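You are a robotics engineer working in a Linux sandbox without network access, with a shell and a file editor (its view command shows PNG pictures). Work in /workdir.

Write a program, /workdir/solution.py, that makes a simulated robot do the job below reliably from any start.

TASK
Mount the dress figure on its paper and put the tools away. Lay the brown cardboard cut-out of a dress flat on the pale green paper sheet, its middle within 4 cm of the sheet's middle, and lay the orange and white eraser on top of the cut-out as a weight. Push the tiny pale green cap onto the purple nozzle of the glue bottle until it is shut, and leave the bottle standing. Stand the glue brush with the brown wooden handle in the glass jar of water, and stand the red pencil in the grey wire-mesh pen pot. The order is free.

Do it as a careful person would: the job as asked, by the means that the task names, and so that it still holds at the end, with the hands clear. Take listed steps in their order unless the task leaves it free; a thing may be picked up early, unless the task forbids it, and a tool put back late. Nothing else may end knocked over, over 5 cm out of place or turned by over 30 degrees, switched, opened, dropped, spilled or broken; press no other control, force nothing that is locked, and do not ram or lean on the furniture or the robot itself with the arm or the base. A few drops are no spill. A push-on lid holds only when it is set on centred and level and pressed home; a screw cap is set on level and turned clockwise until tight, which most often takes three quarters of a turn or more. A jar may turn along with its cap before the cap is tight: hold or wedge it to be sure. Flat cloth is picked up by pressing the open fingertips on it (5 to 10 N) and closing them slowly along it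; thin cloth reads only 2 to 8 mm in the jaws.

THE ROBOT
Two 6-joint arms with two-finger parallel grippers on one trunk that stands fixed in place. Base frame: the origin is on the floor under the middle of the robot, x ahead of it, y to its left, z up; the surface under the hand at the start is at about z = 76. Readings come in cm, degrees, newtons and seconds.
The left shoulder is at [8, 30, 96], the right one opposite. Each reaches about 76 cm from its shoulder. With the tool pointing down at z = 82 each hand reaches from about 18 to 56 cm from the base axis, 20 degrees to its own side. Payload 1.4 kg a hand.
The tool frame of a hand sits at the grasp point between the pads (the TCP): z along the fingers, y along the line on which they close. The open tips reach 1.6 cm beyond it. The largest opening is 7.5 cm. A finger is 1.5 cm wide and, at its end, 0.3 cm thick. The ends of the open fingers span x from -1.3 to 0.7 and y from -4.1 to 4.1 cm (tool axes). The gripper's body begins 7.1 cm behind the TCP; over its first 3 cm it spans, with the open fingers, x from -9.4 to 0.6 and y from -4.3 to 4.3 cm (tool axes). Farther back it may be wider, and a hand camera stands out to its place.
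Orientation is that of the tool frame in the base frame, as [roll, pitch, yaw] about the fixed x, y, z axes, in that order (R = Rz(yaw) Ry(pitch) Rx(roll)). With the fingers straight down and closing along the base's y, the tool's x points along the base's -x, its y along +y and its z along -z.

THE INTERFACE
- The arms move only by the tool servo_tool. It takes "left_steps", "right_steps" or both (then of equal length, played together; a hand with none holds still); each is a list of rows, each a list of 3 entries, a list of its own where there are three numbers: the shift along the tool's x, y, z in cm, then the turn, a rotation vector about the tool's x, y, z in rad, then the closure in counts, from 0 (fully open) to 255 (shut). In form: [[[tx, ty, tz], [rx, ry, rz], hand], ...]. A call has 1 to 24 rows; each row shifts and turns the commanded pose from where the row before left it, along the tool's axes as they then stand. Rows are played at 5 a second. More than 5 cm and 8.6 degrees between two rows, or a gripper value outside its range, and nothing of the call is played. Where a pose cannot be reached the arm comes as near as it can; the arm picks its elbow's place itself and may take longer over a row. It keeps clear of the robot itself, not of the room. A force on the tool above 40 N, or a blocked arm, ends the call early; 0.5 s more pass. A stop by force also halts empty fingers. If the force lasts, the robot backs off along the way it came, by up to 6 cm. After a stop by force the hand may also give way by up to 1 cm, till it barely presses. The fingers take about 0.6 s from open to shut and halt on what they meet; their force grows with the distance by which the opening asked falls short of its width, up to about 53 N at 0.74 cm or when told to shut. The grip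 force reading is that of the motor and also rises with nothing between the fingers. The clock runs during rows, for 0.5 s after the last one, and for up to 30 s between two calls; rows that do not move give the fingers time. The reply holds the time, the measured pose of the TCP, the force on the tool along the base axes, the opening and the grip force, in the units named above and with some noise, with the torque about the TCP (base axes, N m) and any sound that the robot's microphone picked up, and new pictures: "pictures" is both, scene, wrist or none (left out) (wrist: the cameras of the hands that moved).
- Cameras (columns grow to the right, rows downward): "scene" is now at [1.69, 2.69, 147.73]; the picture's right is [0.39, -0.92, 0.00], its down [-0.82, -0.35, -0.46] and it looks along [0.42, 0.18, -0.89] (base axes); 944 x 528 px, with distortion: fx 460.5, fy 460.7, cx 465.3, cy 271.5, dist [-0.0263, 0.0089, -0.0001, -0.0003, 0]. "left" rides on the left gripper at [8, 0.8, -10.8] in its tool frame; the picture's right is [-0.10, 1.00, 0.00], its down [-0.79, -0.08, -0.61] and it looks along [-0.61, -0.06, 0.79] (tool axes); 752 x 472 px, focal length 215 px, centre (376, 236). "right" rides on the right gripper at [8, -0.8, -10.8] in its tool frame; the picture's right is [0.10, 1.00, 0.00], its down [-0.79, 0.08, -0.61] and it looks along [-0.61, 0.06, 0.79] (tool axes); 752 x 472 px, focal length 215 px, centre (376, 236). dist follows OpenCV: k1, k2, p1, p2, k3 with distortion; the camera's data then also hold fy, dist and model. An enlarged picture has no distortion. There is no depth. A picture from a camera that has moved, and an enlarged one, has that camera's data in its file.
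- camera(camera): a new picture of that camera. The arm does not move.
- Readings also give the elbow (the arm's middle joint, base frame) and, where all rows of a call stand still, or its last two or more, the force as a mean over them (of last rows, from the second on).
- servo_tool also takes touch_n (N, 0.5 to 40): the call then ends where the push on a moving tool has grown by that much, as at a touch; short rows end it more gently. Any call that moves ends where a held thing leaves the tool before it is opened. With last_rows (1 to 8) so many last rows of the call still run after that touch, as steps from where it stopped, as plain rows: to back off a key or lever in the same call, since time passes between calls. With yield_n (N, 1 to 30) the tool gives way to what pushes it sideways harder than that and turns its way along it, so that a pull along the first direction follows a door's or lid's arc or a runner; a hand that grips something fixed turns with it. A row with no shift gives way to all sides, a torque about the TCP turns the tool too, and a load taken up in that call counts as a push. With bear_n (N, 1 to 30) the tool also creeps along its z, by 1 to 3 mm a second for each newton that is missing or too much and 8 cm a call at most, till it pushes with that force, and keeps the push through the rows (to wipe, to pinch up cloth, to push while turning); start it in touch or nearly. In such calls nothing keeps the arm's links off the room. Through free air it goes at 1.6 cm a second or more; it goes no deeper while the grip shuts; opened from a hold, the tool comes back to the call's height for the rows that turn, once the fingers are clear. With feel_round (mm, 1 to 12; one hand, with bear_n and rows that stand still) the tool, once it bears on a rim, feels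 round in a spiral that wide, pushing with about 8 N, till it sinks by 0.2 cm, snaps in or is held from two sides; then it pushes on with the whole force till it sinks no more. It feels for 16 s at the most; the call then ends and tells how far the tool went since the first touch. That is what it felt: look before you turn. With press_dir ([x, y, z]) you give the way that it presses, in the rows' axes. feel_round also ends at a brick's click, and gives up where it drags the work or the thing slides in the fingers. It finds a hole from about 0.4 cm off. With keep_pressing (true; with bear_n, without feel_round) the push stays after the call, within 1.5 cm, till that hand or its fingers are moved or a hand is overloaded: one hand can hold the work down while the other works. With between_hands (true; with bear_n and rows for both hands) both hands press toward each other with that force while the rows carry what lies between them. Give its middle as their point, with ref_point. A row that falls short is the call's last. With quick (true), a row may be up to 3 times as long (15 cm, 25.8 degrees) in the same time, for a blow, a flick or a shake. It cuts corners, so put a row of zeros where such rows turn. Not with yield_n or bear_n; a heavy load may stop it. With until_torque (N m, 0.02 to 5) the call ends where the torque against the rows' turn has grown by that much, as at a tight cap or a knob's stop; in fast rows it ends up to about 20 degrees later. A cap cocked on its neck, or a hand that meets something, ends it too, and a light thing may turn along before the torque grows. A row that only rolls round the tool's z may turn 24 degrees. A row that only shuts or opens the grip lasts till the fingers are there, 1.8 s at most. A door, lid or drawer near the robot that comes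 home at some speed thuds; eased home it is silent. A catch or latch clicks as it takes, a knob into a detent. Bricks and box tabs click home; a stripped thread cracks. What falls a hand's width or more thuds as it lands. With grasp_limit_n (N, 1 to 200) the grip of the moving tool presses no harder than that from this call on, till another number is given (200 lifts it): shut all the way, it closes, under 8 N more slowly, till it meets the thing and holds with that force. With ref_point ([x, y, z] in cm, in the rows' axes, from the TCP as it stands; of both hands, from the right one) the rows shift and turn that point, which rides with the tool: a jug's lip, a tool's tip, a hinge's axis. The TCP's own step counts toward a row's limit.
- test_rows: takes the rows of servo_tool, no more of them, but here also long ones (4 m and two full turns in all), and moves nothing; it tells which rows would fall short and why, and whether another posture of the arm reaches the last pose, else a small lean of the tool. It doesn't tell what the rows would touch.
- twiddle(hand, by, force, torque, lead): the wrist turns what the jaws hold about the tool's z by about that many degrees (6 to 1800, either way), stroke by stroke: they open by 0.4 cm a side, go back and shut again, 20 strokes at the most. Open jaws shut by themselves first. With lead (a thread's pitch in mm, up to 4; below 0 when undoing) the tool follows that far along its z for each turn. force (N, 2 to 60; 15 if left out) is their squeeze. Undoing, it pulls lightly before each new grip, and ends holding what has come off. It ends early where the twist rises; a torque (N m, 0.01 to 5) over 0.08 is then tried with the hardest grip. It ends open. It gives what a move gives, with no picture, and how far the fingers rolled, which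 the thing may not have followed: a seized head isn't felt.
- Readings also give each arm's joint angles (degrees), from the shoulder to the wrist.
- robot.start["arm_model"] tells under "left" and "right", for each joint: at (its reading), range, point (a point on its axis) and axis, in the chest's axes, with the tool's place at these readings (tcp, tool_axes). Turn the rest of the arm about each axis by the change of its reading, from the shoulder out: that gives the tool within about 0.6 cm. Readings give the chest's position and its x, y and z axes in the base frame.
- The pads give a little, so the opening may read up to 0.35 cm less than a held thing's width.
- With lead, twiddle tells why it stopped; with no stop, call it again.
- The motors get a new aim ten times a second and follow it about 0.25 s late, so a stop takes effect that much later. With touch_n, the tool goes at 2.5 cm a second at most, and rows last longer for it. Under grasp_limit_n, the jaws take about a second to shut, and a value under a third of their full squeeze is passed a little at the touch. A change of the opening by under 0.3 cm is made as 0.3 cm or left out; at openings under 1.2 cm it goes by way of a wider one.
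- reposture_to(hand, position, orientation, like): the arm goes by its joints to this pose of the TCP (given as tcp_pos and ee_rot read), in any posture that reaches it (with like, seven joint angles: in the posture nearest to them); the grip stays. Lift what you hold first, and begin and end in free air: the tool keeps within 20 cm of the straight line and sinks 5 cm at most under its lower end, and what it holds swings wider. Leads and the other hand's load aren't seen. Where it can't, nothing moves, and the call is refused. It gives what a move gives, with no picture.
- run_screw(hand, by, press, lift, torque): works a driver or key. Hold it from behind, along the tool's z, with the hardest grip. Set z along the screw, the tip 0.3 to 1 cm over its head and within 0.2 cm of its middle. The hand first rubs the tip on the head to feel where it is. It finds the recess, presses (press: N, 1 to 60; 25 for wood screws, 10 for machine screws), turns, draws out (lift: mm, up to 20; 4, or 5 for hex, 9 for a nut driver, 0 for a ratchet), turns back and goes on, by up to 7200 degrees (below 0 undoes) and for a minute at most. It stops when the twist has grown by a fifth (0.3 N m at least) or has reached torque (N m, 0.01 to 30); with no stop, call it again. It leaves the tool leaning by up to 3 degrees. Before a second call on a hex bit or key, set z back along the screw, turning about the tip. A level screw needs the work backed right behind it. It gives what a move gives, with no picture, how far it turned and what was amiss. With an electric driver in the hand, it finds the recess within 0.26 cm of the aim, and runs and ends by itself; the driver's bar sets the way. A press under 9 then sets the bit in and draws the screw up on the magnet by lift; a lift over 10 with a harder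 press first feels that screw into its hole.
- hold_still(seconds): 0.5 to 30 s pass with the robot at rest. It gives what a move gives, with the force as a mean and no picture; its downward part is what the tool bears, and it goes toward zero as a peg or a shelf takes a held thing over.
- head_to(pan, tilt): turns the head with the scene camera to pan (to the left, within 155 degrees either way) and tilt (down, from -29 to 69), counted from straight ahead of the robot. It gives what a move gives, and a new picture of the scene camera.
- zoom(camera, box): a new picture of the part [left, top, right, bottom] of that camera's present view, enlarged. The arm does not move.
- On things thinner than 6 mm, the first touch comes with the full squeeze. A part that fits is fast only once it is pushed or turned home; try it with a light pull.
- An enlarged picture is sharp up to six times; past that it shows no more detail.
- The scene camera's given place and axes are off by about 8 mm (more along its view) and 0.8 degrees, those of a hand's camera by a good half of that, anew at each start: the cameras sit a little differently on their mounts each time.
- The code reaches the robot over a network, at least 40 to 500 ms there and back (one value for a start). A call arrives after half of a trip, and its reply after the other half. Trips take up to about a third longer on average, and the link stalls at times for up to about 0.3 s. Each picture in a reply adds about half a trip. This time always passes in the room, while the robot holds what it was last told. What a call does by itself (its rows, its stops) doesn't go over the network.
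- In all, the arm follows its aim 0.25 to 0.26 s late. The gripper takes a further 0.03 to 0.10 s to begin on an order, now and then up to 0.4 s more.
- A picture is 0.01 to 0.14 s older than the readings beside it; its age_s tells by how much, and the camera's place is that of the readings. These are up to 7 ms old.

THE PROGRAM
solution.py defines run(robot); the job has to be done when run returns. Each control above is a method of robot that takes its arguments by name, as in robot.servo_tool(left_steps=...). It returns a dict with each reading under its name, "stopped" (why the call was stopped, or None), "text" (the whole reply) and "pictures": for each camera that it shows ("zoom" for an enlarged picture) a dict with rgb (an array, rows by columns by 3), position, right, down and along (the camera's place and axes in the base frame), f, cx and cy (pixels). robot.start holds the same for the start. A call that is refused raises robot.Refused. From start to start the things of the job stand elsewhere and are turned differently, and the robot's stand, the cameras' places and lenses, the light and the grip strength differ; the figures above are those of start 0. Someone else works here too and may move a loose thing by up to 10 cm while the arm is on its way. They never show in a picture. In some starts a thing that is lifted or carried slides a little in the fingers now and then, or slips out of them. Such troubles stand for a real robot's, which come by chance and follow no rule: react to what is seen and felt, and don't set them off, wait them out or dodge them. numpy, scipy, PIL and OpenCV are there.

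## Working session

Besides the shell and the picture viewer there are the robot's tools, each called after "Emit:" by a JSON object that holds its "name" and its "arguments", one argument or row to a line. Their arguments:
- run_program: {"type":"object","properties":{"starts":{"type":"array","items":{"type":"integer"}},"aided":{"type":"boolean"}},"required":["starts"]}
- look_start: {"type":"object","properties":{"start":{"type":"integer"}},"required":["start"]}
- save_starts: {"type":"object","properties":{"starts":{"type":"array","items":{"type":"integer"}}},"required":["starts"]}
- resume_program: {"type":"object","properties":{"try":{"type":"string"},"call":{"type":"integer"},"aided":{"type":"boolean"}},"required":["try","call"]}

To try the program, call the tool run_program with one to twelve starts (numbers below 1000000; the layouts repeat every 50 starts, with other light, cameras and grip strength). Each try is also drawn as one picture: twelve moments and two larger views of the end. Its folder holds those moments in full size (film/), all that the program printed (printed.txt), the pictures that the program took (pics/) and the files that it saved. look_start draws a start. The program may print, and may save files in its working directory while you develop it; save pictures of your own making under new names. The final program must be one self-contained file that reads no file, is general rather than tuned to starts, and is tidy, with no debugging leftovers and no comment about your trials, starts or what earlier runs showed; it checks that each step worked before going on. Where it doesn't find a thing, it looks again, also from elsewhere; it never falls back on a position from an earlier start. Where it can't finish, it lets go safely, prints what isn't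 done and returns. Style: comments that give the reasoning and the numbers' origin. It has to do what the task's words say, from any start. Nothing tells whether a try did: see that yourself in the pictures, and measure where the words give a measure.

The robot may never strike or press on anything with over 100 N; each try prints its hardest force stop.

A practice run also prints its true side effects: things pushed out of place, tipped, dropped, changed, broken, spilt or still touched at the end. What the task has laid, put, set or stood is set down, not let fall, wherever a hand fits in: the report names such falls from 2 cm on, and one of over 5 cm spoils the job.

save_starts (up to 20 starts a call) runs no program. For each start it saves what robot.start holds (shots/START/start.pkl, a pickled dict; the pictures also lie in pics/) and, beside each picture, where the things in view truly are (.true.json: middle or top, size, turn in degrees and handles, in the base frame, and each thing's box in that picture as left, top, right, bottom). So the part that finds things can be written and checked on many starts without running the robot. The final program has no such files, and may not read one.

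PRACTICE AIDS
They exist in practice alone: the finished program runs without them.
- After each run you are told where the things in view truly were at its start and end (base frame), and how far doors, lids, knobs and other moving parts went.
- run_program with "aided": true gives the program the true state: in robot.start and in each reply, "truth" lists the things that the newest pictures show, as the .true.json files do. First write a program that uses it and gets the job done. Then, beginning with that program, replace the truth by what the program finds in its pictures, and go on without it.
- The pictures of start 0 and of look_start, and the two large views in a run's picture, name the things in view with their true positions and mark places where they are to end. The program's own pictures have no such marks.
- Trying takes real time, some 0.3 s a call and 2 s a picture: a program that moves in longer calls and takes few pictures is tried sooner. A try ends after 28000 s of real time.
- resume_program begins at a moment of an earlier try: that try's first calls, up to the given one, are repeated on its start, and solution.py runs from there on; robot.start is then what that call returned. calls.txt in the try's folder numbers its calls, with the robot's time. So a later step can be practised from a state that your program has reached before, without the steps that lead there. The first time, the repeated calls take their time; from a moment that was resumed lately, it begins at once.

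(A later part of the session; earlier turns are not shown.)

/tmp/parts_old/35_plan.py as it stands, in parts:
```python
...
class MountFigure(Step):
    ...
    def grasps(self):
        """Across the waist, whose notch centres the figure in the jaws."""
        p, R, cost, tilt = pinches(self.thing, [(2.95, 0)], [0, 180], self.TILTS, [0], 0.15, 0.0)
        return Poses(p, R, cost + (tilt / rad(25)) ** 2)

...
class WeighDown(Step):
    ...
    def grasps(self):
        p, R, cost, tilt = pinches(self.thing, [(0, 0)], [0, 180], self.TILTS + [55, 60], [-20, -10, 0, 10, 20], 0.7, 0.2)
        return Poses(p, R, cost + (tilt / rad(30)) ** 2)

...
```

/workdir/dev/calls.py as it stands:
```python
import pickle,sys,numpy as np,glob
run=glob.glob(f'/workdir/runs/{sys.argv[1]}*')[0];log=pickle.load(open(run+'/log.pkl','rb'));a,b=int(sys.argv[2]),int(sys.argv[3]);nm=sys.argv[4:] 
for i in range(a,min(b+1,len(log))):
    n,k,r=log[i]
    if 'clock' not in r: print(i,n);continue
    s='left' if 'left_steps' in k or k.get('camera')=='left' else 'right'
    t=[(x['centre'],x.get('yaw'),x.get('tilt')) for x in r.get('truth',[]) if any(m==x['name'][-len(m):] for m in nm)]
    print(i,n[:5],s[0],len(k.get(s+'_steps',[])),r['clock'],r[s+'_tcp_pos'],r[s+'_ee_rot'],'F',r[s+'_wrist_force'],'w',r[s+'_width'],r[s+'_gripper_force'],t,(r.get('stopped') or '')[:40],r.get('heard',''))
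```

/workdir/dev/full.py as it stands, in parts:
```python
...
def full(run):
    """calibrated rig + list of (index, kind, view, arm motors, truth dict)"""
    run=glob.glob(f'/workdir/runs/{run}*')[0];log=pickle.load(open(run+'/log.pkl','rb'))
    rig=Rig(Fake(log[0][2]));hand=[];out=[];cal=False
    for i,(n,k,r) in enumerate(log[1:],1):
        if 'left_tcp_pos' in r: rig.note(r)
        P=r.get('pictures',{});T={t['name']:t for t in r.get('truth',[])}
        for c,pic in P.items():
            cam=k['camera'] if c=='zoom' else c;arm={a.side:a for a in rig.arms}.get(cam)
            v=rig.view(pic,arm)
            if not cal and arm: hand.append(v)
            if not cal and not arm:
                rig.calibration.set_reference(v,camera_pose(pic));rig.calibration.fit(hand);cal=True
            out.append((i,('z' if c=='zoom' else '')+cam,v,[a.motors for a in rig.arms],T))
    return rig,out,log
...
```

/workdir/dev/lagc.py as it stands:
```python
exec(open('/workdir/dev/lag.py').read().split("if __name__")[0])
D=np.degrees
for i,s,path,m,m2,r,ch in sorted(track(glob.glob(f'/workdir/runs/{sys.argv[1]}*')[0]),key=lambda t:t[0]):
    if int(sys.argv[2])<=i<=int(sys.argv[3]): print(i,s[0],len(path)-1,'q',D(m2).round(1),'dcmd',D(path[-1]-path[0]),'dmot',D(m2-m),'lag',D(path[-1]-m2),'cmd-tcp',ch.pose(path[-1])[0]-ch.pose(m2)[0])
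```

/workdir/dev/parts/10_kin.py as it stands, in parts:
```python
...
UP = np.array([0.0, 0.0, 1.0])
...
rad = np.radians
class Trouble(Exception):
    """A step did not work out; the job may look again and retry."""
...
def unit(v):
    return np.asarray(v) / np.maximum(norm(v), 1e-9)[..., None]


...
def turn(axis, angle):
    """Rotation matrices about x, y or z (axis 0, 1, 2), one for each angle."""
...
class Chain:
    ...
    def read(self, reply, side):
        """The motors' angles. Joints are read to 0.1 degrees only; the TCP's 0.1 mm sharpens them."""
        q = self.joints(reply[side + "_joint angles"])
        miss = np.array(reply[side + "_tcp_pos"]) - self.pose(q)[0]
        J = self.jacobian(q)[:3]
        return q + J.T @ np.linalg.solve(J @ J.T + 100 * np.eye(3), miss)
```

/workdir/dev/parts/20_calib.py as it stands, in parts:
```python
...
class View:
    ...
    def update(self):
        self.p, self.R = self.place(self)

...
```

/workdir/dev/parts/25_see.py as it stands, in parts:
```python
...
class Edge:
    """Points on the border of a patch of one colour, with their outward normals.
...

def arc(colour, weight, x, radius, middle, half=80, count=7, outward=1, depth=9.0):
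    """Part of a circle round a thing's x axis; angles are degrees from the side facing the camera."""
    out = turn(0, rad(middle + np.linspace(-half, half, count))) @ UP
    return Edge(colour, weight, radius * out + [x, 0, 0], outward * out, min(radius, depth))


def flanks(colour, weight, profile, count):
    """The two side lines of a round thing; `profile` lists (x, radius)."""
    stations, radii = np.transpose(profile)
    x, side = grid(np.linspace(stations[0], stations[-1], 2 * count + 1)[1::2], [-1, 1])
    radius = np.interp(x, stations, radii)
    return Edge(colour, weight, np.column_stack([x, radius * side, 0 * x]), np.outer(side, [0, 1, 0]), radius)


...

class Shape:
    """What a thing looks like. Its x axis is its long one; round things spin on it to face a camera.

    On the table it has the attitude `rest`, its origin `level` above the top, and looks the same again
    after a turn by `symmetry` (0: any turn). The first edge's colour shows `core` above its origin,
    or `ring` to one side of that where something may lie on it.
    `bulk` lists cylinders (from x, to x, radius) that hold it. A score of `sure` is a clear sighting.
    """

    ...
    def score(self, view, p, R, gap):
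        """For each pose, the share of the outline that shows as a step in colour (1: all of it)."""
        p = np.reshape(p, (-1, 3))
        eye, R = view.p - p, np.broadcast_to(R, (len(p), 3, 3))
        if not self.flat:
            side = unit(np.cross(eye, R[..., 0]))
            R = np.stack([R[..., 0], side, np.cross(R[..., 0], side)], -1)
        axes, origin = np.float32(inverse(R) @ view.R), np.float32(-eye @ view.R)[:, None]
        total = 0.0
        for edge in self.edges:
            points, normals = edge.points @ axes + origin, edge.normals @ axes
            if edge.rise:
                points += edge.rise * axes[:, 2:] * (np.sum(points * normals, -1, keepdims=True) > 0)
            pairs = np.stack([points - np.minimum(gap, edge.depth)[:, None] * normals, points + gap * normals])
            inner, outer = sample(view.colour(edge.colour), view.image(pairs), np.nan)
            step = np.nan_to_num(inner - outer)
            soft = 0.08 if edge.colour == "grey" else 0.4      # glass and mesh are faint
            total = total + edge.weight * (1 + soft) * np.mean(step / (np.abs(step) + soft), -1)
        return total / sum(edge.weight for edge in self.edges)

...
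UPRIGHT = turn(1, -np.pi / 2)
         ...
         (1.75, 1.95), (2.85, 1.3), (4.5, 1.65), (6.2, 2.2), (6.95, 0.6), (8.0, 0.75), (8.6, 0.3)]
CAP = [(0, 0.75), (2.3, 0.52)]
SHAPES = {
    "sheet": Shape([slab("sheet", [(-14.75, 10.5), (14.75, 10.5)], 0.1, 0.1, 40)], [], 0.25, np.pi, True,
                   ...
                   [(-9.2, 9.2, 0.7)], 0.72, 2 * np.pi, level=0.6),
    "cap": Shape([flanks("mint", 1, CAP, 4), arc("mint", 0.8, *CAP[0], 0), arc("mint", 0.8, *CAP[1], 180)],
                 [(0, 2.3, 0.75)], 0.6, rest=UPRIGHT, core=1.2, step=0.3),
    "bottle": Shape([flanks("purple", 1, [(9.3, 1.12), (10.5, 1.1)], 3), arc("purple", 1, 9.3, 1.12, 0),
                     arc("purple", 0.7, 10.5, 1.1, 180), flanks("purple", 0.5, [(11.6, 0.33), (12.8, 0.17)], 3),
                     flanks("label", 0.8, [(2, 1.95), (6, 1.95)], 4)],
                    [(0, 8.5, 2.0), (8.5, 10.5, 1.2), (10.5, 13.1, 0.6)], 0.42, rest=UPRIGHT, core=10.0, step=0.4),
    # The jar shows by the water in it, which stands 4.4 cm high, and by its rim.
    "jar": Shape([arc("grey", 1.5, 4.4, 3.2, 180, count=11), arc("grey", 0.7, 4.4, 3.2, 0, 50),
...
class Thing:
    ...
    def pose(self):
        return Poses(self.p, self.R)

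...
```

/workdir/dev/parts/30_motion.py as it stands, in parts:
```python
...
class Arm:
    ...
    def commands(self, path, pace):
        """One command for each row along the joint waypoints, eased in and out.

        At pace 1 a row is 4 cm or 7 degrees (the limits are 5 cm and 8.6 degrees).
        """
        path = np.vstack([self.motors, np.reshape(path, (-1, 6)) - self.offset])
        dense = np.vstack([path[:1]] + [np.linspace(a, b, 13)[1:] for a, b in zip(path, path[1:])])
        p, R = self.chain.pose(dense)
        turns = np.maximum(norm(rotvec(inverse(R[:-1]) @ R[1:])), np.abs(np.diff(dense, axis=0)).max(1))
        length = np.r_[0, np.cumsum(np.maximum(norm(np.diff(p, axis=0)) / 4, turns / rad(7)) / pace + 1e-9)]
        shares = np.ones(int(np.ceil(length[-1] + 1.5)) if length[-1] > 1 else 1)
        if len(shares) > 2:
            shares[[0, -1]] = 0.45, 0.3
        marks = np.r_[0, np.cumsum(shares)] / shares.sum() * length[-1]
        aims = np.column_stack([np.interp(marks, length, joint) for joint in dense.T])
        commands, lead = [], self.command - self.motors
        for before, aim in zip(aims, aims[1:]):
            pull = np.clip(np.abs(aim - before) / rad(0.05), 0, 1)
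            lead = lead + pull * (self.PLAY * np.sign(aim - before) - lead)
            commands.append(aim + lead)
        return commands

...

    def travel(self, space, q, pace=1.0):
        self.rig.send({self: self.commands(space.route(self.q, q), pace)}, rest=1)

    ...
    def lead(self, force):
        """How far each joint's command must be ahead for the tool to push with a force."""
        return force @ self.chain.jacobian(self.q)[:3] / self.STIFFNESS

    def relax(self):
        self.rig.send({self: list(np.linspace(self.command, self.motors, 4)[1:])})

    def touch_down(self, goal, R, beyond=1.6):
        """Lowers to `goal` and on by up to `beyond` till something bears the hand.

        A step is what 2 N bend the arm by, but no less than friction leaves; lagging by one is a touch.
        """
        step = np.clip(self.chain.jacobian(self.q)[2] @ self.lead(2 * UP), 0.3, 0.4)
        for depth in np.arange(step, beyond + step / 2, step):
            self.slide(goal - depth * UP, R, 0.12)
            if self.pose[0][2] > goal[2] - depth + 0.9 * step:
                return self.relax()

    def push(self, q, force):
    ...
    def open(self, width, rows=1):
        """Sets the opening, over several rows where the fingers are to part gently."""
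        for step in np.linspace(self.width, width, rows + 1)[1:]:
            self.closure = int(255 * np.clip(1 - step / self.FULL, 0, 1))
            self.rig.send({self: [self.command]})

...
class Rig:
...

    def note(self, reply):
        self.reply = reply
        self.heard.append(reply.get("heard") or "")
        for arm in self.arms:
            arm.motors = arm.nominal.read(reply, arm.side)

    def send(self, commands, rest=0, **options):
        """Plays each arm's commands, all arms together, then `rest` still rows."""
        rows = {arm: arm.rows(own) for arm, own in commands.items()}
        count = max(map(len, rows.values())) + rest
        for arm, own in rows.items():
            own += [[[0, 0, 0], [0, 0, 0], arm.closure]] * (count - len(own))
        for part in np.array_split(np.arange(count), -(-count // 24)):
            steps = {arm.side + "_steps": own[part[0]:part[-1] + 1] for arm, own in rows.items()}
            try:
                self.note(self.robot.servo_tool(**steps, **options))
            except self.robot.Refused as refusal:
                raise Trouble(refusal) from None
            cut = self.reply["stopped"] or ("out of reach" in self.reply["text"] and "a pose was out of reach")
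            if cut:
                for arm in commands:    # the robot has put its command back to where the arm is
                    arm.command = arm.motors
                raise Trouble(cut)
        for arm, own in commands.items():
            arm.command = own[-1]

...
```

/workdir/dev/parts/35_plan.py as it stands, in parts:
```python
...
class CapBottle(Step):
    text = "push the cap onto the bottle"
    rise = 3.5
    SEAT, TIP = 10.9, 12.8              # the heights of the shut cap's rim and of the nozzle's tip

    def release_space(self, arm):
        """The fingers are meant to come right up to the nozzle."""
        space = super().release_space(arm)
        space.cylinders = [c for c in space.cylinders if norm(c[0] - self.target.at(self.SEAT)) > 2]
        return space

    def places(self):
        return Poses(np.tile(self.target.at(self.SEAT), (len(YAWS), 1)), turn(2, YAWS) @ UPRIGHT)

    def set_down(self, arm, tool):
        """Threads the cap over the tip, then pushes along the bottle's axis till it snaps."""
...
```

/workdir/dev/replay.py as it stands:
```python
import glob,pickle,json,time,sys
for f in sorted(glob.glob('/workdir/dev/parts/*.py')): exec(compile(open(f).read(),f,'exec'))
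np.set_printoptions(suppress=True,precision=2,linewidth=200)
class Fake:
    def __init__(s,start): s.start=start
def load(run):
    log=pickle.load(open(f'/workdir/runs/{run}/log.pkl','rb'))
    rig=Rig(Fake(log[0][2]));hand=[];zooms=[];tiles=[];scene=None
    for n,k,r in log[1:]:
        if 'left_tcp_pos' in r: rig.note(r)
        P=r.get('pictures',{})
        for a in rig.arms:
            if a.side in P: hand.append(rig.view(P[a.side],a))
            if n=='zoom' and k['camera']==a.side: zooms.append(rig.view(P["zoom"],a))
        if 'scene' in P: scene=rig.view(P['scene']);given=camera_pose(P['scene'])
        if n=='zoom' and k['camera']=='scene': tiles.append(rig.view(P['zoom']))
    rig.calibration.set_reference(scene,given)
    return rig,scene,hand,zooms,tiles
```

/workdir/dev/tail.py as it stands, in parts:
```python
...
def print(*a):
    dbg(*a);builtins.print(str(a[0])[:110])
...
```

```bash
cd /workdir; cut -c1-200 runs/016_start150/debug.txt | sed -n '47,100p' | grep -v "  measure"; echo; grep -E "cap|pencil" runs/016_start153/debug.txt | cut -c1-170 | head -12;  echo; grep -E "pencil|brush|jar" runs/016_start169/debug.txt | cut -c1-210 | head -24
```

```text
190    spot cap hand 3 0.96 True [37.83 14.76 76.  ] ([38.0, 15.0, 77.1], -90.0, 0)
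191    spot cap hand 1 0.96 True [37.81 14.8  76.  ] ([38.0, 15.0, 77.1], -90.0, 0)
203 lifted cap l tilt2 w1.39 bel [36.83 14.6  80.6 ] true ([37.0, 14.8, 81.8], -94.0, 4) tgt (array([47.87, 11.6 , 76.  ]), ([48.0, 12.3, 82.4], 113.0, 0))
210    spot bottle hand 2 0.77 True [47.47 11.92 76.  ] ([48.0, 12.3, 82.4], 113.0, 0)
211    spot bottle hand 1 0.76 True [47.42 11.85 76.  ] ([48.0, 12.3, 82.4], 113.0, 0)
211 over cap l tilt1 w1.3 bel [46.84 11.6  89.04] true ([46.9, 11.5, 90.1], 69.0, 3) tgt (array([47.42, 11.85, 76.  ]), ([48.0, 12.3, 82.4], 113.0, 0))
233 Looking again: the cap did not snap shut
256    spot cap 11 3 0.49 False [67.91 36.94 76.  ] ([46.9, 7.9, 76.6], 44.0, 95)
256    spot cap 11 28 0.74 True [46.53  7.9  76.  ] ([46.9, 7.9, 76.6], 44.0, 95)
256  plan CapBottle cap 3.5 left
260    spot cap hand 4 0.7 True [45.31 14.47 76.  ] ([46.9, 7.9, 76.6], 44.0, 95)
261    spot cap hand 1 0.72 True [45.02 14.53 76.  ] ([46.9, 7.9, 76.6], 44.0, 95)
261 Looking again: the cap has been moved
264    spot cap 1 4 0.61 True [52.63 11.94 76.  ] ([46.9, 7.9, 76.6], 44.0, 95)
264  plan CapBottle cap 3.6 left
267    spot cap hand 4 0.93 True [46.51  7.54 76.  ] ([46.9, 7.9, 76.6], 44.0, 95)
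268    spot cap hand 1 0.92 True [46.32  7.79 76.  ] ([46.9, 7.9, 76.6], 44.0, 95)
268 Looking again: the cap has been moved
270  plan CapBottle cap 3.6 left
274    spot cap hand 4 0.73 True [48.57  7.74 76.  ] ([46.9, 7.9, 76.6], 44.0, 95)
275    spot cap hand 1 0.75 True [48.51  7.78 76.  ] ([46.9, 7.9, 76.6], 44.0, 95)
275 Looking again: the cap has been moved
278    spot cap 1 4 0.62 True [52.71 11.96 76.  ] ([46.9, 7.9, 76.6], 44.0, 95)
278  plan CapBottle cap 3.4 left
281    spot cap hand 4 0.91 True [46.25  7.79 76.  ] ([46.9, 7.9, 76.6], 44.0, 95)
282    spot cap hand 1 0.82 True [46.32  7.73 76.  ] ([46.9, 7.9, 76.6], 44.0, 95)
282 Looking again: the cap has been moved
284  plan CapBottle cap 3.5 left
288    spot cap hand 4 0.89 True [46.51  7.44 76.  ] ([46.9, 7.9, 76.6], 44.0, 95)
289    spot cap hand 1 0.82 True [46.13  7.84 76.  ] ([46.9, 7.9, 76.6], 44.0, 95)
300 Looking again: stopped in row 2 (left hand): the held thing left the tool; the commanded pose is now the measured one
306    spot sheet 1 4 1.0 True [34.06 -7.16 76.  ] ([34.4, -6.7, 76.2], None, None)
306    spot cap 1 4 0.62 True [52.63 11.94 76.  ] ([45.2, 5.2, 76.6], -48.0, 94)
306  plan CapBottle cap 3.6 left
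309    spot cap hand 4 0.58 False [53.47 10.69 76.  ] ([45.2, 5.2, 76.6], -48.0, 94)
321 Looking again: the jaws did not close on the cap
327    spot cap 1 4 0.61 True [52.63 11.94 76.  ] ([45.2, 5.2, 76.6], -48.0, 94)
327  plan StandIn pencil 0.3 left
331    spot pencil hand 4 0.95 True [46.44 32.94 76.4 ] ([46.6, 33.0, 76.4], 107.0, 0)
340 lifted pencil l tilt10 w0.6 bel [46.5  32.97 79.95] true ([46.7, 32.8, 79.9], 107.0, 1) tgt (array([68.2 , 14.95, 76.  ]), ([68.1, 15.4, 80.9], 11.0, 0))
343 over pencil l tilt62 w0.6 bel [69.58 14.56 97.3 ] true ([69.4, 15.2, 97.0], 159.0, 72) tgt (array([68.2 , 14.95, 76.  ]), ([68.1, 15.4, 80.9], 11.0, 0))
353    spot pencil 1 5 0.71 True [75.82 16.23 76.4 ] ([69.6, 15.0, 83.4], 161.0, 58)
353  plan StandIn pencil inf None
353  plan SetAside pencil inf None

19    spot pencil 11 3 0.99 True [46.41 17.12 76.4 ] ([46.5, 18.0, 76.4], -90.0, 0)
19    spot cap 11 3 0.86 True [27.72  4.62 76.  ] ([28.0, 5.0, 77.1], -90.0, 0)
162  plan CapBottle cap 1.0 left
165    spot cap hand 4 0.94 True [27.71  4.62 76.  ] ([28.0, 5.0, 77.1], -90.0, 0)
166    spot cap hand 1 0.94 True [27.72  4.62 76.  ] ([28.0, 5.0, 77.1], -90.0, 0)
166   measure cap True
176 lifted cap l tilt0 w1.25 bel [27.61  4.55 80.49] true ([28.0, 4.8, 81.7], -94.0, 4) tgt (array([25.27,  9.97, 76.  ]), ([25.7, 10.7, 82.4], -63.0, 0))
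179 over cap l tilt0 w1.25 bel [25.19 10.03 90.42] true ([25.4, 10.2, 91.8], -94.0, 4) tgt (array([25.75, 10.27, 76.  ]), ([25.7, 10.7, 82.4], -63.0, 0))
229  plan StandIn pencil 0.3 left
232    spot pencil hand 4 1.0 True [46.25 16.75 76.4 ] ([46.5, 18.0, 76.4], -90.0, 0)
232   measure pencil True
241 lifted pencil l tilt10 w0.61 bel [46.09 16.74 80.58] true ([46.3, 18.1, 80.5], -90.0, 33) tgt (array([48.  , -1.88, 76.  ]), ([48.1, -1.4, 80.9], 6.0, 0))

19    spot pencil 11 3 1.0 True [44.78 19.38 76.4 ] ([45.2, 19.5, 76.4], -179.0, 0)
19    spot brush 11 3 0.97 True [41.88 36.38 76.6 ] ([41.8, 36.4, 76.6], 117.0, 1)
19    spot jar 11 3 0.61 True [59.8   2.92 76.  ] ([59.7, 3.2, 80.4], -74.0, 0)
144  plan StandIn pencil 0.7 left
147    spot pencil hand 4 0.85 True [44.91 19.19 76.4 ] ([45.2, 19.5, 76.4], -179.0, 0)
147   measure pencil True
155 lifted pencil l tilt0 w0.61 bel [44.7  19.29 80.55] true ([45.0, 19.6, 80.5], -179.0, 2) tgt (array([71.15, 10.2 , 76.  ]), ([70.9, 10.5, 80.9], -146.0, 0))
158 over pencil l tilt72 w0.61 bel [72.27  9.77 97.32] true ([72.1, 10.4, 97.3], 161.0, 72) tgt (array([71.15, 10.2 , 76.  ]), ([70.9, 10.5, 80.9], -146.0, 0))
170    spot pencil 1 5 0.92 True [83.74 10.42 76.4 ] ([72.2, 9.7, 83.5], 156.0, 62)
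170  plan StandIn pencil inf None
170  plan SetAside pencil inf None
170 Looking again: no arm can take the pencil to its place
171  plan StandIn pencil inf None
171  plan SetAside pencil inf None
171 Looking again: no arm can take the pencil to its place
172  plan StandIn pencil inf None
172  plan SetAside pencil inf None
172 Looking again: no arm can take the pencil to its place
173  plan StandIn pencil inf None
173  plan SetAside pencil inf None
173 Looking again: no arm can take the pencil to its place
174  plan StandIn pencil inf None
174  plan SetAside pencil inf None
174 Looking again: no arm can take the pencil to its place
```

```bash
cd /workdir
grep -E "cap|bottle|Look" runs/016_start180/debug.txt | cut -c1-190 | head -40; echo; grep -E "bottle" runs/016_start153/debug.txt | cut -c1-150 | head -8; grep -E "brush|jar" runs/016_start169/debug.txt | cut -c1-190 | tail -12;  grep -E "brush|jar|pot" runs/016_start153/debug.txt | cut -c1-190 | tail -22
```

```text
19    spot cap 11 3 0.9 True [37.27 10.02 76.  ] ([38.0, 10.0, 77.1], -90.0, 0)
19    spot bottle 11 3 0.65 True [55.35  8.77 76.  ] ([55.9, 8.7, 82.4], 103.0, 0)
32 Looking again: stopped in row 20 (right hand): the held thing left the tool; the commanded pose is now the measured one
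81  plan CapBottle cap 6.3 left
81  plan SetAside cap 6.3 left
85    spot cap hand 4 0.97 True [37.11  9.84 76.  ] ([38.0, 10.0, 77.1], -90.0, 0)
86    spot cap hand 1 0.96 True [37.11  9.79 76.  ] ([38.0, 10.0, 77.1], -90.0, 0)
86   measure cap True
98 lifted cap l tilt30 w1.23 bel [36.56  9.49 80.68] true ([37.3, 9.7, 82.0], -81.0, 2) tgt (array([55.35,  8.77, 76.  ]), ([55.9, 8.7, 82.4], 103.0, 0))
104    spot bottle hand 2 0.81 True [55.42  8.07 76.  ] ([55.9, 8.7, 82.4], 103.0, 0)
105    spot bottle hand 1 0.77 True [55.47  8.07 76.  ] ([55.9, 8.7, 82.4], 103.0, 0)
105   measure bottle True
105 over cap l tilt30 w1.15 bel [56.2   8.32 90.24] true ([56.8, 8.5, 91.0], -41.0, 3) tgt (array([55.47,  8.07, 76.  ]), ([55.9, 8.7, 82.4], 103.0, 0))
115 Looking again: stopped in row 10 (left hand): the held thing left the tool; the commanded pose is now the measured one
120    spot bottle 1 2 0.64 True [55.87  8.92 76.  ] ([55.9, 8.6, 82.4], 105.0, 0)
138 Looking again: a pose was out of reach
159    spot cap 11 3 0.5 False [66.86 31.71 76.  ] ([66.8, -9.6, 76.6], 112.0, 95)
159    spot cap 11 29 0.55 False [65.56 -9.8  76.  ] ([66.8, -9.6, 76.6], 112.0, 95)
177    spot cap 11 3 0.44 False [66.8  31.56 76.  ] ([66.8, -9.6, 76.6], 112.0, 95)
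177    spot cap 11 28 0.52 False [ 65.21 -10.03  76.  ] ([66.8, -9.6, 76.6], 112.0, 95)
189 Looking again: stopped in row 2 (left hand): the held thing left the tool; the commanded pose is now the measured one
213    spot cap 11 3 0.47 False [66.97 32.09 76.  ] ([66.8, -9.6, 76.6], 112.0, 95)
213    spot cap 11 29 0.51 False [66.74 31.79 76.  ] ([66.8, -9.6, 76.6], 112.0, 95)
231    spot cap 11 3 0.5 False [66.86 31.77 76.  ] ([66.8, -9.6, 76.6], 112.0, 95)
231    spot cap 11 29 0.56 False [65.64 -9.71 76.  ] ([66.8, -9.6, 76.6], 112.0, 95)
277    spot cap 11 3 0.4 False [66.95 31.94 76.  ] ([66.8, -9.6, 76.6], 112.0, 95)
277    spot cap 11 29 0.5 False [ 42.8  -26.02  76.  ] ([66.8, -9.6, 76.6], 112.0, 95)
295    spot cap 11 3 0.45 False [67.31 32.12 76.  ] ([66.8, -9.6, 76.6], 112.0, 95)
295    spot cap 11 30 0.56 False [ 26.75 -11.06  76.  ] ([66.8, -9.6, 76.6], 112.0, 95)
308 Looking again: stopped in row 1 (left hand): the held thing left the tool; the commanded pose is now the measured one
330    spot cap 11 3 0.59 False [65.56 -9.74 76.  ] ([66.8, -9.6, 76.6], 112.0, 95)
330    spot cap 11 29 0.59 False [65.28 -9.91 76.  ] ([66.8, -9.6, 76.6], 112.0, 95)
348    spot cap 11 3 0.52 False [65.58 -9.86 76.  ] ([66.8, -9.6, 76.6], 112.0, 95)
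348    spot cap 11 29 0.52 False [65.58 -9.86 76.  ] ([66.8, -9.6, 76.6], 112.0, 95)
388    spot cap 11 3 0.54 False [66.87 31.73 76.  ] ([66.8, -9.6, 76.6], 112.0, 95)
388    spot cap 11 30 0.56 False [81.65 31.41 76.  ] ([66.8, -9.6, 76.6], 112.0, 95)
406    spot cap 11 3 0.55 False [65.56 -9.8  76.  ] ([66.8, -9.6, 76.6], 112.0, 95)
406    spot cap 11 28 0.55 False [42.82 -2.06 76.  ] ([66.8, -9.6, 76.6], 112.0, 95)
449    spot cap 11 3 0.53 False [65.56 -9.89 76.  ] ([66.8, -9.6, 76.6], 112.0, 95)
449    spot cap 11 28 0.53 False [ 65.26 -10.04  76.  ] ([66.8, -9.6, 76.6], 112.0, 95)

19    spot bottle 11 3 0.7 True [25.27  9.97 76.  ] ([25.7, 10.7, 82.4], -63.0, 0)
178    spot bottle hand 2 0.78 True [25.77 10.22 76.  ] ([25.7, 10.7, 82.4], -63.0, 0)
179    spot bottle hand 1 0.79 True [25.75 10.27 76.  ] ([25.7, 10.7, 82.4], -63.0, 0)
179   measure bottle True
193    spot bottle 1 1 0.15 False [26.  10.4 76. ] ([25.7, 10.6, 82.4], -63.0, 0)
211    spot bottle 11 3 0.32 False [ 78.15 -46.15  76.  ] ([25.7, 10.6, 82.4], -63.0, 0)
211    spot bottle 11 22 0.38 False [25.4 10.4 76. ] ([25.7, 10.6, 82.4], -63.0, 0)
229    spot bottle 11 3 0.28 False [ 73.62 -46.25  76.  ] ([25.7, 10.6, 82.4], -63.0, 0)
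180    spot brush hand 4 0.71 False [43.53 32.34 76.6 ] ([41.8, 36.4, 76.6], 117.0, 1)
181   measure brush True
189 lifted brush l tilt10 w0.62 bel [42.07 36.31 80.92] true ([42.3, 36.4, 79.4], 117.0, 21) tgt (array([59.8 ,  2.92, 76.  ]), ([59.7, 3.2, 80.4], -74.0, 0))
193   measure jar True
193 over brush l tilt63 w0.62 bel [60.75  1.54 96.8 ] true ([61.5, 0.9, 96.3], -58.0, 92) tgt (array([59.8 ,  2.92, 76.  ]), ([59.7, 3.2, 80.4], -74.0, 0))
203    spot brush 1 5 0.65 False [69.78  0.65 76.6 ] ([61.2, 0.8, 85.6], -53.0, 90)
203    spot jar 1 4 0.5 True [60.07  2.45 76.  ] ([59.9, 2.7, 80.4], -72.0, 0)
221    spot brush 11 5 0.52 False [ 83.94 -35.53  76.6 ] ([61.2, 0.8, 85.6], -53.0, 90)
221    spot brush 11 32 0.58 False [ 84.44 -34.44  76.6 ] ([61.2, 0.8, 85.6], -53.0, 90)
239    spot brush 11 5 0.53 False [ 84.84 -35.84  76.6 ] ([61.2, 0.8, 85.6], -53.0, 90)
239    spot brush 11 32 0.59 False [ 87.28 -35.25  76.6 ] ([61.2, 0.8, 85.6], -53.0, 90)
239 Not done: stand the pencil in the pot; stand the brush in the jar
338    spot bottle 11 19 0.35 False [ 82.95 -47.95  76.  ] ([25.7, 10.6, 82.4], -63.0, 0)
356    spot bottle 11 3 0.18 False [ 78.17 -46.18  76.  ] ([25.7, 10.6, 82.4], -63.0, 0)
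356    spot bottle 11 21 0.3 False [ 79.95 -48.58  76.  ] ([25.7, 10.6, 82.4], -63.0, 0)
356  plan StandIn brush 0.3 left
360    spot brush hand 4 1.0 True [39.25 22.22 76.6 ] ([39.5, 22.4, 76.5], 62.0, 9)
360   measure brush True
360 Looking again: the brush has been moved
381    spot bottle 11 3 0.26 False [ 77.7  -46.03  76.  ] ([25.7, 10.6, 82.4], -63.0, 0)
381    spot bottle 11 22 0.37 False [25.4  10.47 76.  ] ([25.7, 10.6, 82.4], -63.0, 0)
399    spot bottle 11 3 0.28 False [ 73.42 -46.25  76.  ] ([25.7, 10.6, 82.4], -63.0, 0)
399    spot bottle 11 19 0.33 False [ 82.25 -46.13  76.  ] ([25.7, 10.6, 82.4], -63.0, 0)
399  plan StandIn brush 0.3 left
403    spot brush hand 4 0.85 True [39.25 22.09 76.6 ] ([39.5, 22.4, 76.5], 62.0, 9)
403   measure brush True
412 lifted brush l tilt10 w0.61 bel [39.03 22.11 80.67] true ([39.2, 22.3, 80.6], 61.0, 9) tgt (array([58.45, -0.63, 76.  ]), ([58.6, -0.2, 80.4], -27.0, 0))
416   measure jar True
416 over brush l tilt61 w0.61 bel [59.3  -2.   96.83] true ([59.3, -1.4, 96.6], 120.0, 73) tgt (array([58.45, -0.63, 76.  ]), ([58.6, -0.2, 80.4], -27.0, 0))
427    spot brush 1 5 0.76 True [58.05 -1.68 84.21] ([59.6, -2.0, 84.3], 124.0, 58)
445    spot bottle 11 3 0.19 False [ 78.92 -38.23  76.  ] ([25.7, 10.6, 82.4], -63.0, 0)
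445    spot bottle 11 22 0.31 False [ 79.3  -48.38  76.  ] ([25.7, 10.6, 82.4], -63.0, 0)
463    spot bottle 11 3 0.31 False [ 78.2  -46.15  76.  ] ([25.7, 10.6, 82.4], -63.0, 0)
463    spot bottle 11 22 0.38 False [25.35 10.45 76.  ] ([25.7, 10.6, 82.4], -63.0, 0)
```

```bash
cd /workdir; python3 dev/calls.py 016_start180 106 115 cap | cut -c1-200;  python3 dev/grasps.py pencil 014 016 | cut -c1-130; python3 dev/grasps.py brush 014 016| cut -c1-130; python3 dev/calls.py 016_start169 186 192 brush | cut -c1-200;
```

```text
106 servo l 4 204.0 [55.33, 8.53, 91.63] [179.2, 29.8, 119.3] F [-3.9, 2.1, -0.6] w 1.15 26.2 [([55.7, 8.2, 90.2], -41.0, 1)]  
107 servo l 1 205.1 [56.55, 8.35, 91.77] [176.6, 31.0, 118.3] F [-7.8, 4.2, -1.4] w 1.15 26.1 [([57.0, 8.0, 90.4], -41.0, 2)]  
108 servo l 1 206.2 [56.32, 8.41, 91.63] [177.0, 30.6, 118.6] F [-7.3, 3.7, -2.0] w 1.15 26.6 [([56.8, 8.1, 90.2], -41.0, 2)]  
109 servo l 1 207.2 [56.32, 8.41, 91.64] [177.0, 30.6, 118.6] F [-5.2, 2.1, -1.5] w 1.15 26.5 [([56.8, 8.1, 90.2], -41.0, 2)]  
110 servo l 1 208.2 [56.32, 8.41, 91.64] [177.0, 30.6, 118.6] F [-5.5, 2.3, -0.4] w 1.15 26.4 [([56.8, 8.0, 90.2], -41.0, 2)]  
111 servo l 14 211.8 [55.25, 8.28, 89.59] [179.9, 29.7, 119.0] F [6.7, -2.9, 0.6] w 1.15 26.4 [([55.6, 7.8, 88.1], -42.0, 1)]  
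112 servo l 5 213.6 [55.96, 8.06, 89.35] [178.4, 31.3, 118.2] F [0.9, -0.9, 2.5] w 1.15 26.4 [([56.3, 7.5, 88.0], -42.0, 2)]  
113 servo l 10 217.2 [56.49, 7.52, 88.88] [177.0, 32.0, 117.1] F [0.8, 0.4, 1.7] w 0.0 0.1 [([66.8, -9.6, 76.6], 112.0, 95)] stopped in row 10 (left hand): the held  
114 servo l 3 218.6 [56.24, 7.64, 88.8] [177.4, 31.4, 117.4] F [0.4, 0.0, 0.0] w 0.0 0.1 [([66.8, -9.6, 76.6], 112.0, 95)]  
115 servo l 11 221.7 [55.17, 8.89, 91.93] [-179.5, 27.5, 120.0] F [5.2, -2.6, 0.2] w 0.0 0.1 [([66.8, -9.6, 76.6], 112.0, 95)]  
014_start101 89 pencil l tilt-12 z77.88>77.87 Fz7.0 w0.61 g36.2 moved [-0.1  0.2  0. ] opened +15
014_start105 99 pencil l tilt32 z78.0>78.02 Fz11.4 w0.62 g42.9 moved [ 0.  -0.1  0. ] opened +10
014_start106 88 pencil l tilt-8 z77.49>77.51 Fz4.3 w0.56 g34.1 moved [0.  0.2 0. ] opened +10
014_start107 72 pencil l tilt-7 z77.45>77.43 Fz11.6 w0.61 g43.5 moved [-0.4  0.   0. ] opened +10
014_start108 77 pencil l tilt-3 z77.55>77.6 Fz3.7 w0.62 g48.8 moved [-0.1  0.2  0. ] opened +12
014_start109 97 pencil l tilt-9 z77.49>77.5 Fz6.5 w0.62 g35.8 moved [-0.1  0.   0. ] opened +9
014_start110 86 pencil r tilt-11 z77.93>77.89 Fz4.3 w0.61 g48.1 moved [0.1 0.2 0. ] opened +11
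014_start111 105 pencil l tilt-5 z77.51>77.5 Fz4.2 w0.56 g33.3 moved [-0.1  0.3  0. ] opened +15
016_start150 339 pencil l tilt-8 z77.36>77.33 Fz-0.4 w0.6 g44.9 moved [0.1 0.  0. ] opened +10
016_start153 240 pencil l tilt-6 z77.48>77.44 Fz0.5 w0.61 g36.6 moved [-0.4  0.   0. ] opened +12
016_start169 154 pencil l tilt-3 z77.72>77.68 Fz0.3 w0.61 g50.7 moved [0.  0.1 0. ] opened +11
016_start180 189 pencil l tilt-10 z78.23>78.6 Fz0.5 w0.0 g11.5 moved [ 2.  -0.3  0. ] opened +1
016_start180 238 pencil l tilt-10 z77.78>77.76 Fz-0.8 w0.56 g34.5 moved [-0.3  0.   0. ] opened +16
014_start101 116 brush l tilt-10 z77.68>77.67 Fz4.2 w0.61 g36.0 moved [-0.1  0.   0. ] opened +13
014_start105 120 brush l tilt-8 z77.5>77.5 Fz5.2 w0.6 g32.8 moved [-0.1  0.1 -0.1] opened +11
014_start106 111 brush l tilt21 z77.78>77.76 Fz7.8 w0.62 g34.3 moved [0. 0. 0.] opened +9
014_start107 94 brush l tilt22 z77.98>78.05 Fz4.4 w0.61 g35.4 moved [ 0.4 -0.1  0. ] opened +13
014_start108 103 brush l tilt-12 z77.64>77.62 Fz9.5 w0.6 g43.8 moved [0.1 0.1 0. ] opened +10
014_start109 117 brush l tilt-10 z77.74>77.73 Fz6.9 w0.62 g55.0 moved [-0.4  0.   0. ] opened +11
014_start110 112 brush l tilt40 z77.34>77.44 Fz23.9 w2.78 g0.0 moved [0. 0. 0.] opened +1
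014_start111 132 brush l tilt-6 z77.43>77.44 Fz4.4 w0.6 g44.6 moved [-0.1  0.   0. ] opened +14
016_start150 370 brush l tilt-13 z78.12>78.15 Fz3.1 w0.6 g45.9 moved [ 0.2  0.  -0.1] opened +11
016_start153 304 brush l tilt-17 z77.39>77.37 Fz2.2 w0.7 g42.2 moved [ 0.  -0.1 -0.1] opened +12
016_start153 411 brush l tilt-15 z78.51>78.5 Fz0.4 w0.61 g47.0 moved [-0.4  0.2  0. ] opened +11
016_start169 188 brush l tilt-10 z77.69>77.68 Fz1.5 w0.61 g50.2 moved [ 0.2  0.2 -0.1] opened +10
016_start180 306 brush l tilt-10 z77.7>77.71 Fz-0.7 w0.62 g48.0 moved [-0.1 -0.2 -0.1] LEFT +2 z82.52 dt4
016_start180 357 brush l tilt-9 z77.65>77.65 Fz1.3 w0.62 g50.8 moved [-0.1 -0.2  0. ] opened +8
016_start180 414 brush l tilt-10 z77.81>77.8 Fz0.5 w0.62 g39.5 moved [-0.1  0.   0. ] opened +12
186 servo l 6 328.9 [44.55, 32.03, 77.66] [-176.9, -10.3, 113.6] F [-2.0, -0.2, 3.8] w 3.21 0.3 [([41.8, 36.4, 76.6], 117.0, 1)]  
187 servo l 3 330.1 [44.55, 32.17, 77.69] [-176.7, -10.3, 113.7] F [-3.3, -0.1, 1.5] w 3.21 0.0 [([41.8, 36.4, 76.6], 117.0, 1)]  
188 servo l 4 332.3 [44.53, 32.16, 77.68] [-176.8, -10.3, 113.6] F [-0.3, -0.6, -0.2] w 0.61 50.2 [([42.0, 36.6, 76.5], 117.0, 9)]  
189 servo l 5 334.4 [44.63, 32.04, 81.99] [-176.5, -10.6, 113.4] F [1.7, 0.5, -1.5] w 0.62 30.3 [([42.3, 36.4, 79.4], 117.0, 21)]  
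190 servo l 14 337.9 [54.37, 25.77, 100.86] [157.6, 18.6, 114.9] F [1.4, -0.1, 0.8] w 0.62 30.2 [([53.8, 29.1, 97.0], 101.0, 52)]  
191 servo l 14 341.3 [61.46, 2.07, 100.79] [178.3, 60.3, 117.2] F [-6.3, 2.8, -1.8] w 0.62 29.8 [([61.1, 1.2, 96.0], -77.0, 91)]  
192 servo l 1 342.2 [61.76, 1.79, 100.99] [177.4, 61.2, 116.1] F [-11.3, 4.4, -3.5] w 0.62 30.5 [([61.5, 0.9, 96.3], -58.0, 92)]  
```

```bash
cd /workdir; python3 - <<'E'
def sub(f,a,b):
    s=open(f).read();assert s.count(a)==1,(f,a,s.count(a));open(f,'w').write(s.replace(a,b))
f='dev/parts/30_motion.py'
sub(f,'''        shares = np.ones(int(np.ceil(length[-1] + 1.5)) if length[-1] > 1 else 1)
        if len(shares) > 2:
            shares[[0, -1]] = 0.45, 0.3
''','''        shares = np.r_[0.45, np.ones(int(length[-1] + 0.2)), 0.6, 0.25]
''')
sub(f,'''    def travel(self''','''    def anchor(self):
        """Gives the command as a whole pose: rows are relative, and each stop sets it anew, by a little."""
        p, R = self.nominal.pose(self.command)
        self.rig.call(self.rig.robot.reposture_to, hand=self.side, position=p.tolist(),
                      orientation=Rotation.from_matrix(R).as_euler("xyz", degrees=True).tolist())

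    def travel(self''')
sub(f,'''    def relax(self):
        self.rig.send({self: list(np.linspace(self.command, self.motors, 4)[1:])})
''','''    def bear(self, force):
        """Makes the hand, where it is, bear down with this force."""
        self.rig.send({self: list(np.linspace(self.command, self.motors + self.lead(-force * UP), 5)[1:])})
''')
sub(f,'''                return self.relax()
''','''                return self.bear(4)
''')
sub(f,'''till something bears the hand.''','''till the hand meets something, and bears on that with 4 N.''')
sub(f,'''            self.relax()
''','''            self.bear(0)
''')
a='''    def note(self, reply):
        self.reply = reply
        self.heard.append(reply.get("heard") or "")
        for arm in self.arms:
            arm.motors = arm.nominal.read(reply, arm.side)
'''
sub(f,a,'''    def note(self, reply):
        self.reply = reply
        self.heard.append(reply.get("heard") or "")
        for arm in self.arms:
            arm.motors = arm.nominal.read(reply, arm.side)

    def call(self, move, **arguments):
        """Makes a move and notes its readings; a move that is refused or cut short is trouble."""
        try:
            self.note(move(**arguments))
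        except self.robot.Refused as refusal:
            raise Trouble(refusal) from None
        if self.reply["stopped"] or "out of reach" in self.reply["text"]:
            for arm in self.arms:       # the robot has put its commands back to where the arms are
                arm.command = arm.motors
            raise Trouble(self.reply["stopped"] or "a pose was out of reach")
''')
s=open(f).read();a=s.index("            try:\n                self.note(self.robot.servo_tool");b=s.index("        for arm, own in commands.items():\n            arm.command = own[-1]")
open(f,'w').write(s[:a]+"            self.call(self.robot.servo_tool, **steps, **options)\n"+s[b:])

f='dev/parts/25_see.py'
sub(f,'''def arc(colour, weight, x, radius, middle, half=80, count=7, outward=1, depth=9.0):
    """Part of a circle round a thing's x axis; angles are degrees from the side facing the camera."""
    out = turn(0, rad(middle + np.linspace(-half, half, count))) @ UP
    return Edge(colour, weight, radius * out + [x, 0, 0], outward * out, min(radius, depth))
''','''def arc(colour, weight, x, radius, middle, half=80, count=7, outward=1, depth=9.0, lip=0.0):
    """Part of a circle round a thing's x axis; angles are degrees from the side facing the camera.

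    `lip` leans the normals along the axis, so that the edge also shows from the side.
    """
    out = turn(0, rad(middle + np.linspace(-half, half, count))) @ UP
    return Edge(colour, weight, radius * out + [x, 0, 0], unit(outward * out + [lip, 0, 0]), min(radius, depth))
''')
sub(f,'''            side = unit(np.cross(eye, R[..., 0]))
''','''            side = unit(np.cross(eye, R[..., 0])) * np.copysign(1, np.sum(eye * R[..., 0], -1, keepdims=True))
''')
sub(f,'''    "cap": Shape([flanks("mint", 1, CAP, 4), arc("mint", 0.8, *CAP[0], 0), arc("mint", 0.8, *CAP[1], 180)],
                 [(0, 2.3, 0.75)], 0.6, rest=UPRIGHT, core=1.2, step=0.3),
    "bottle": Shape([flanks("purple", 1, [(9.3, 1.12), (10.5, 1.1)], 3), arc("purple", 1, 9.3, 1.12, 0),
                     arc("purple", 0.7, 10.5, 1.1, 180), flanks("purple", 0.5, [(11.6, 0.33), (12.8, 0.17)], 3),
                     flanks("label", 0.8, [(2, 1.95), (6, 1.95)], 4)],
                    [(0, 8.5, 2.0), (8.5, 10.5, 1.2), (10.5, 13.1, 0.6)], 0.42, rest=UPRIGHT, core=10.0, step=0.4),
''','''    "cap": Shape(cap_edges(0), [(0, 2.3, 0.75)], 0.65, rest=UPRIGHT, core=1.2, step=0.3),
    "fallen cap": Shape(cap_edges(0), [(0, 2.3, 0.75)], 0.65, 2 * np.pi, rest=turn(1, 0.1), level=0.75, step=0.3),
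    "bottle": Shape(BOTTLE + [arc("purple", 0.7, 10.5, 1.1, 180), flanks("purple", 0.5, [(11.6, 0.33), (12.8, 0.17)], 3)],
                    BOTTLE_BULK, 0.42, rest=UPRIGHT, core=10.0, step=0.4),
    "shut bottle": Shape(BOTTLE + cap_edges(SEAT), BOTTLE_BULK, 0.42, rest=UPRIGHT, core=10.2, ring=0.9, step=0.3),
''')
sub(f,'''CAP = [(0, 0.75), (2.3, 0.52)]
''','''SEAT, TIP = 10.9, 12.8                  # the heights of the shut cap's rim and of the nozzle's tip
BOTTLE = [flanks("purple", 1, [(9.3, 1.12), (10.5, 1.1)], 3), arc("purple", 1, 9.3, 1.12, 0),
          flanks("label", 0.8, [(2, 1.95), (6, 1.95)], 4)]
BOTTLE_BULK = [(0, 8.5, 2.0), (8.5, 10.5, 1.2), (10.5, 13.1, 0.6)]
''')
sub(f,'''class Shape:''','''def cap_edges(x):
    """The cap, a cone 2.3 cm long, with its open rim at x."""
    rim, top = (x, 0.75), (x + 2.3, 0.52)
    return [flanks("mint", 1, [rim, top], 4), arc("mint", 0.8, *rim, 0, lip=-0.7), arc("mint", 0.8, *top, 180, lip=0.7)]


class Shape:''')
E
cat > /tmp/l.py <<'E'
exec(open('/workdir/dev/full.py').read())
import copy
def keep(v):
    d=dict(vars(v));d.update(place=None,arm=None,maps={},levels=None);return d
D={}
for run,idx in (('016_start150',list(range(234,290))),('016_start180',list(range(139,160)))+(),('016_start153',list(range(190,212)))):
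    rig,out,log=full(run);D[run]=[(i,k,keep(v),T) for i,k,v,m,T in out if i in idx or i<20]
    print(run,[(i,k) for i,k,v,T in D[run] if i>20])
pickle.dump(D,open('/tmp/L.pkl','wb'))
E
sed -i 's/ out.append((i,/ out.append((i,/; s/v=rig.view(pic,arm)$/v=rig.view(pic,arm,out[-1][2].white if c=="zoom" else None)/' dev/full.py; sed -i 's/+(),/,/' /tmp/l.py; python3 /tmp/l.py | cut -c1-700
```

```text
016_start150 [(238, 'scene'), (241, 'left'), (242, 'right'), (244, 'left'), (245, 'right'), (248, 'left'), (249, 'right'), (251, 'left'), (252, 'right'), (254, 'left'), (255, 'right'), (260, 'left'), (261, 'zleft'), (264, 'scene'), (267, 'left'), (268, 'zleft'), (270, 'scene'), (274, 'left'), (275, 'zleft'), (278, 'scene'), (281, 'left'), (282, 'zleft'), (284, 'scene'), (288, 'left'), (289, 'zleft')]
016_start180 [(141, 'scene'), (144, 'left'), (145, 'right'), (147, 'left'), (148, 'right'), (151, 'left'), (152, 'right'), (154, 'left'), (155, 'right'), (157, 'left'), (158, 'right')]
016_start153 [(193, 'scene'), (196, 'left'), (197, 'right'), (199, 'left'), (200, 'right'), (203, 'left'), (204, 'right'), (206, 'left'), (207, 'right'), (209, 'left'), (210, 'right')]
```

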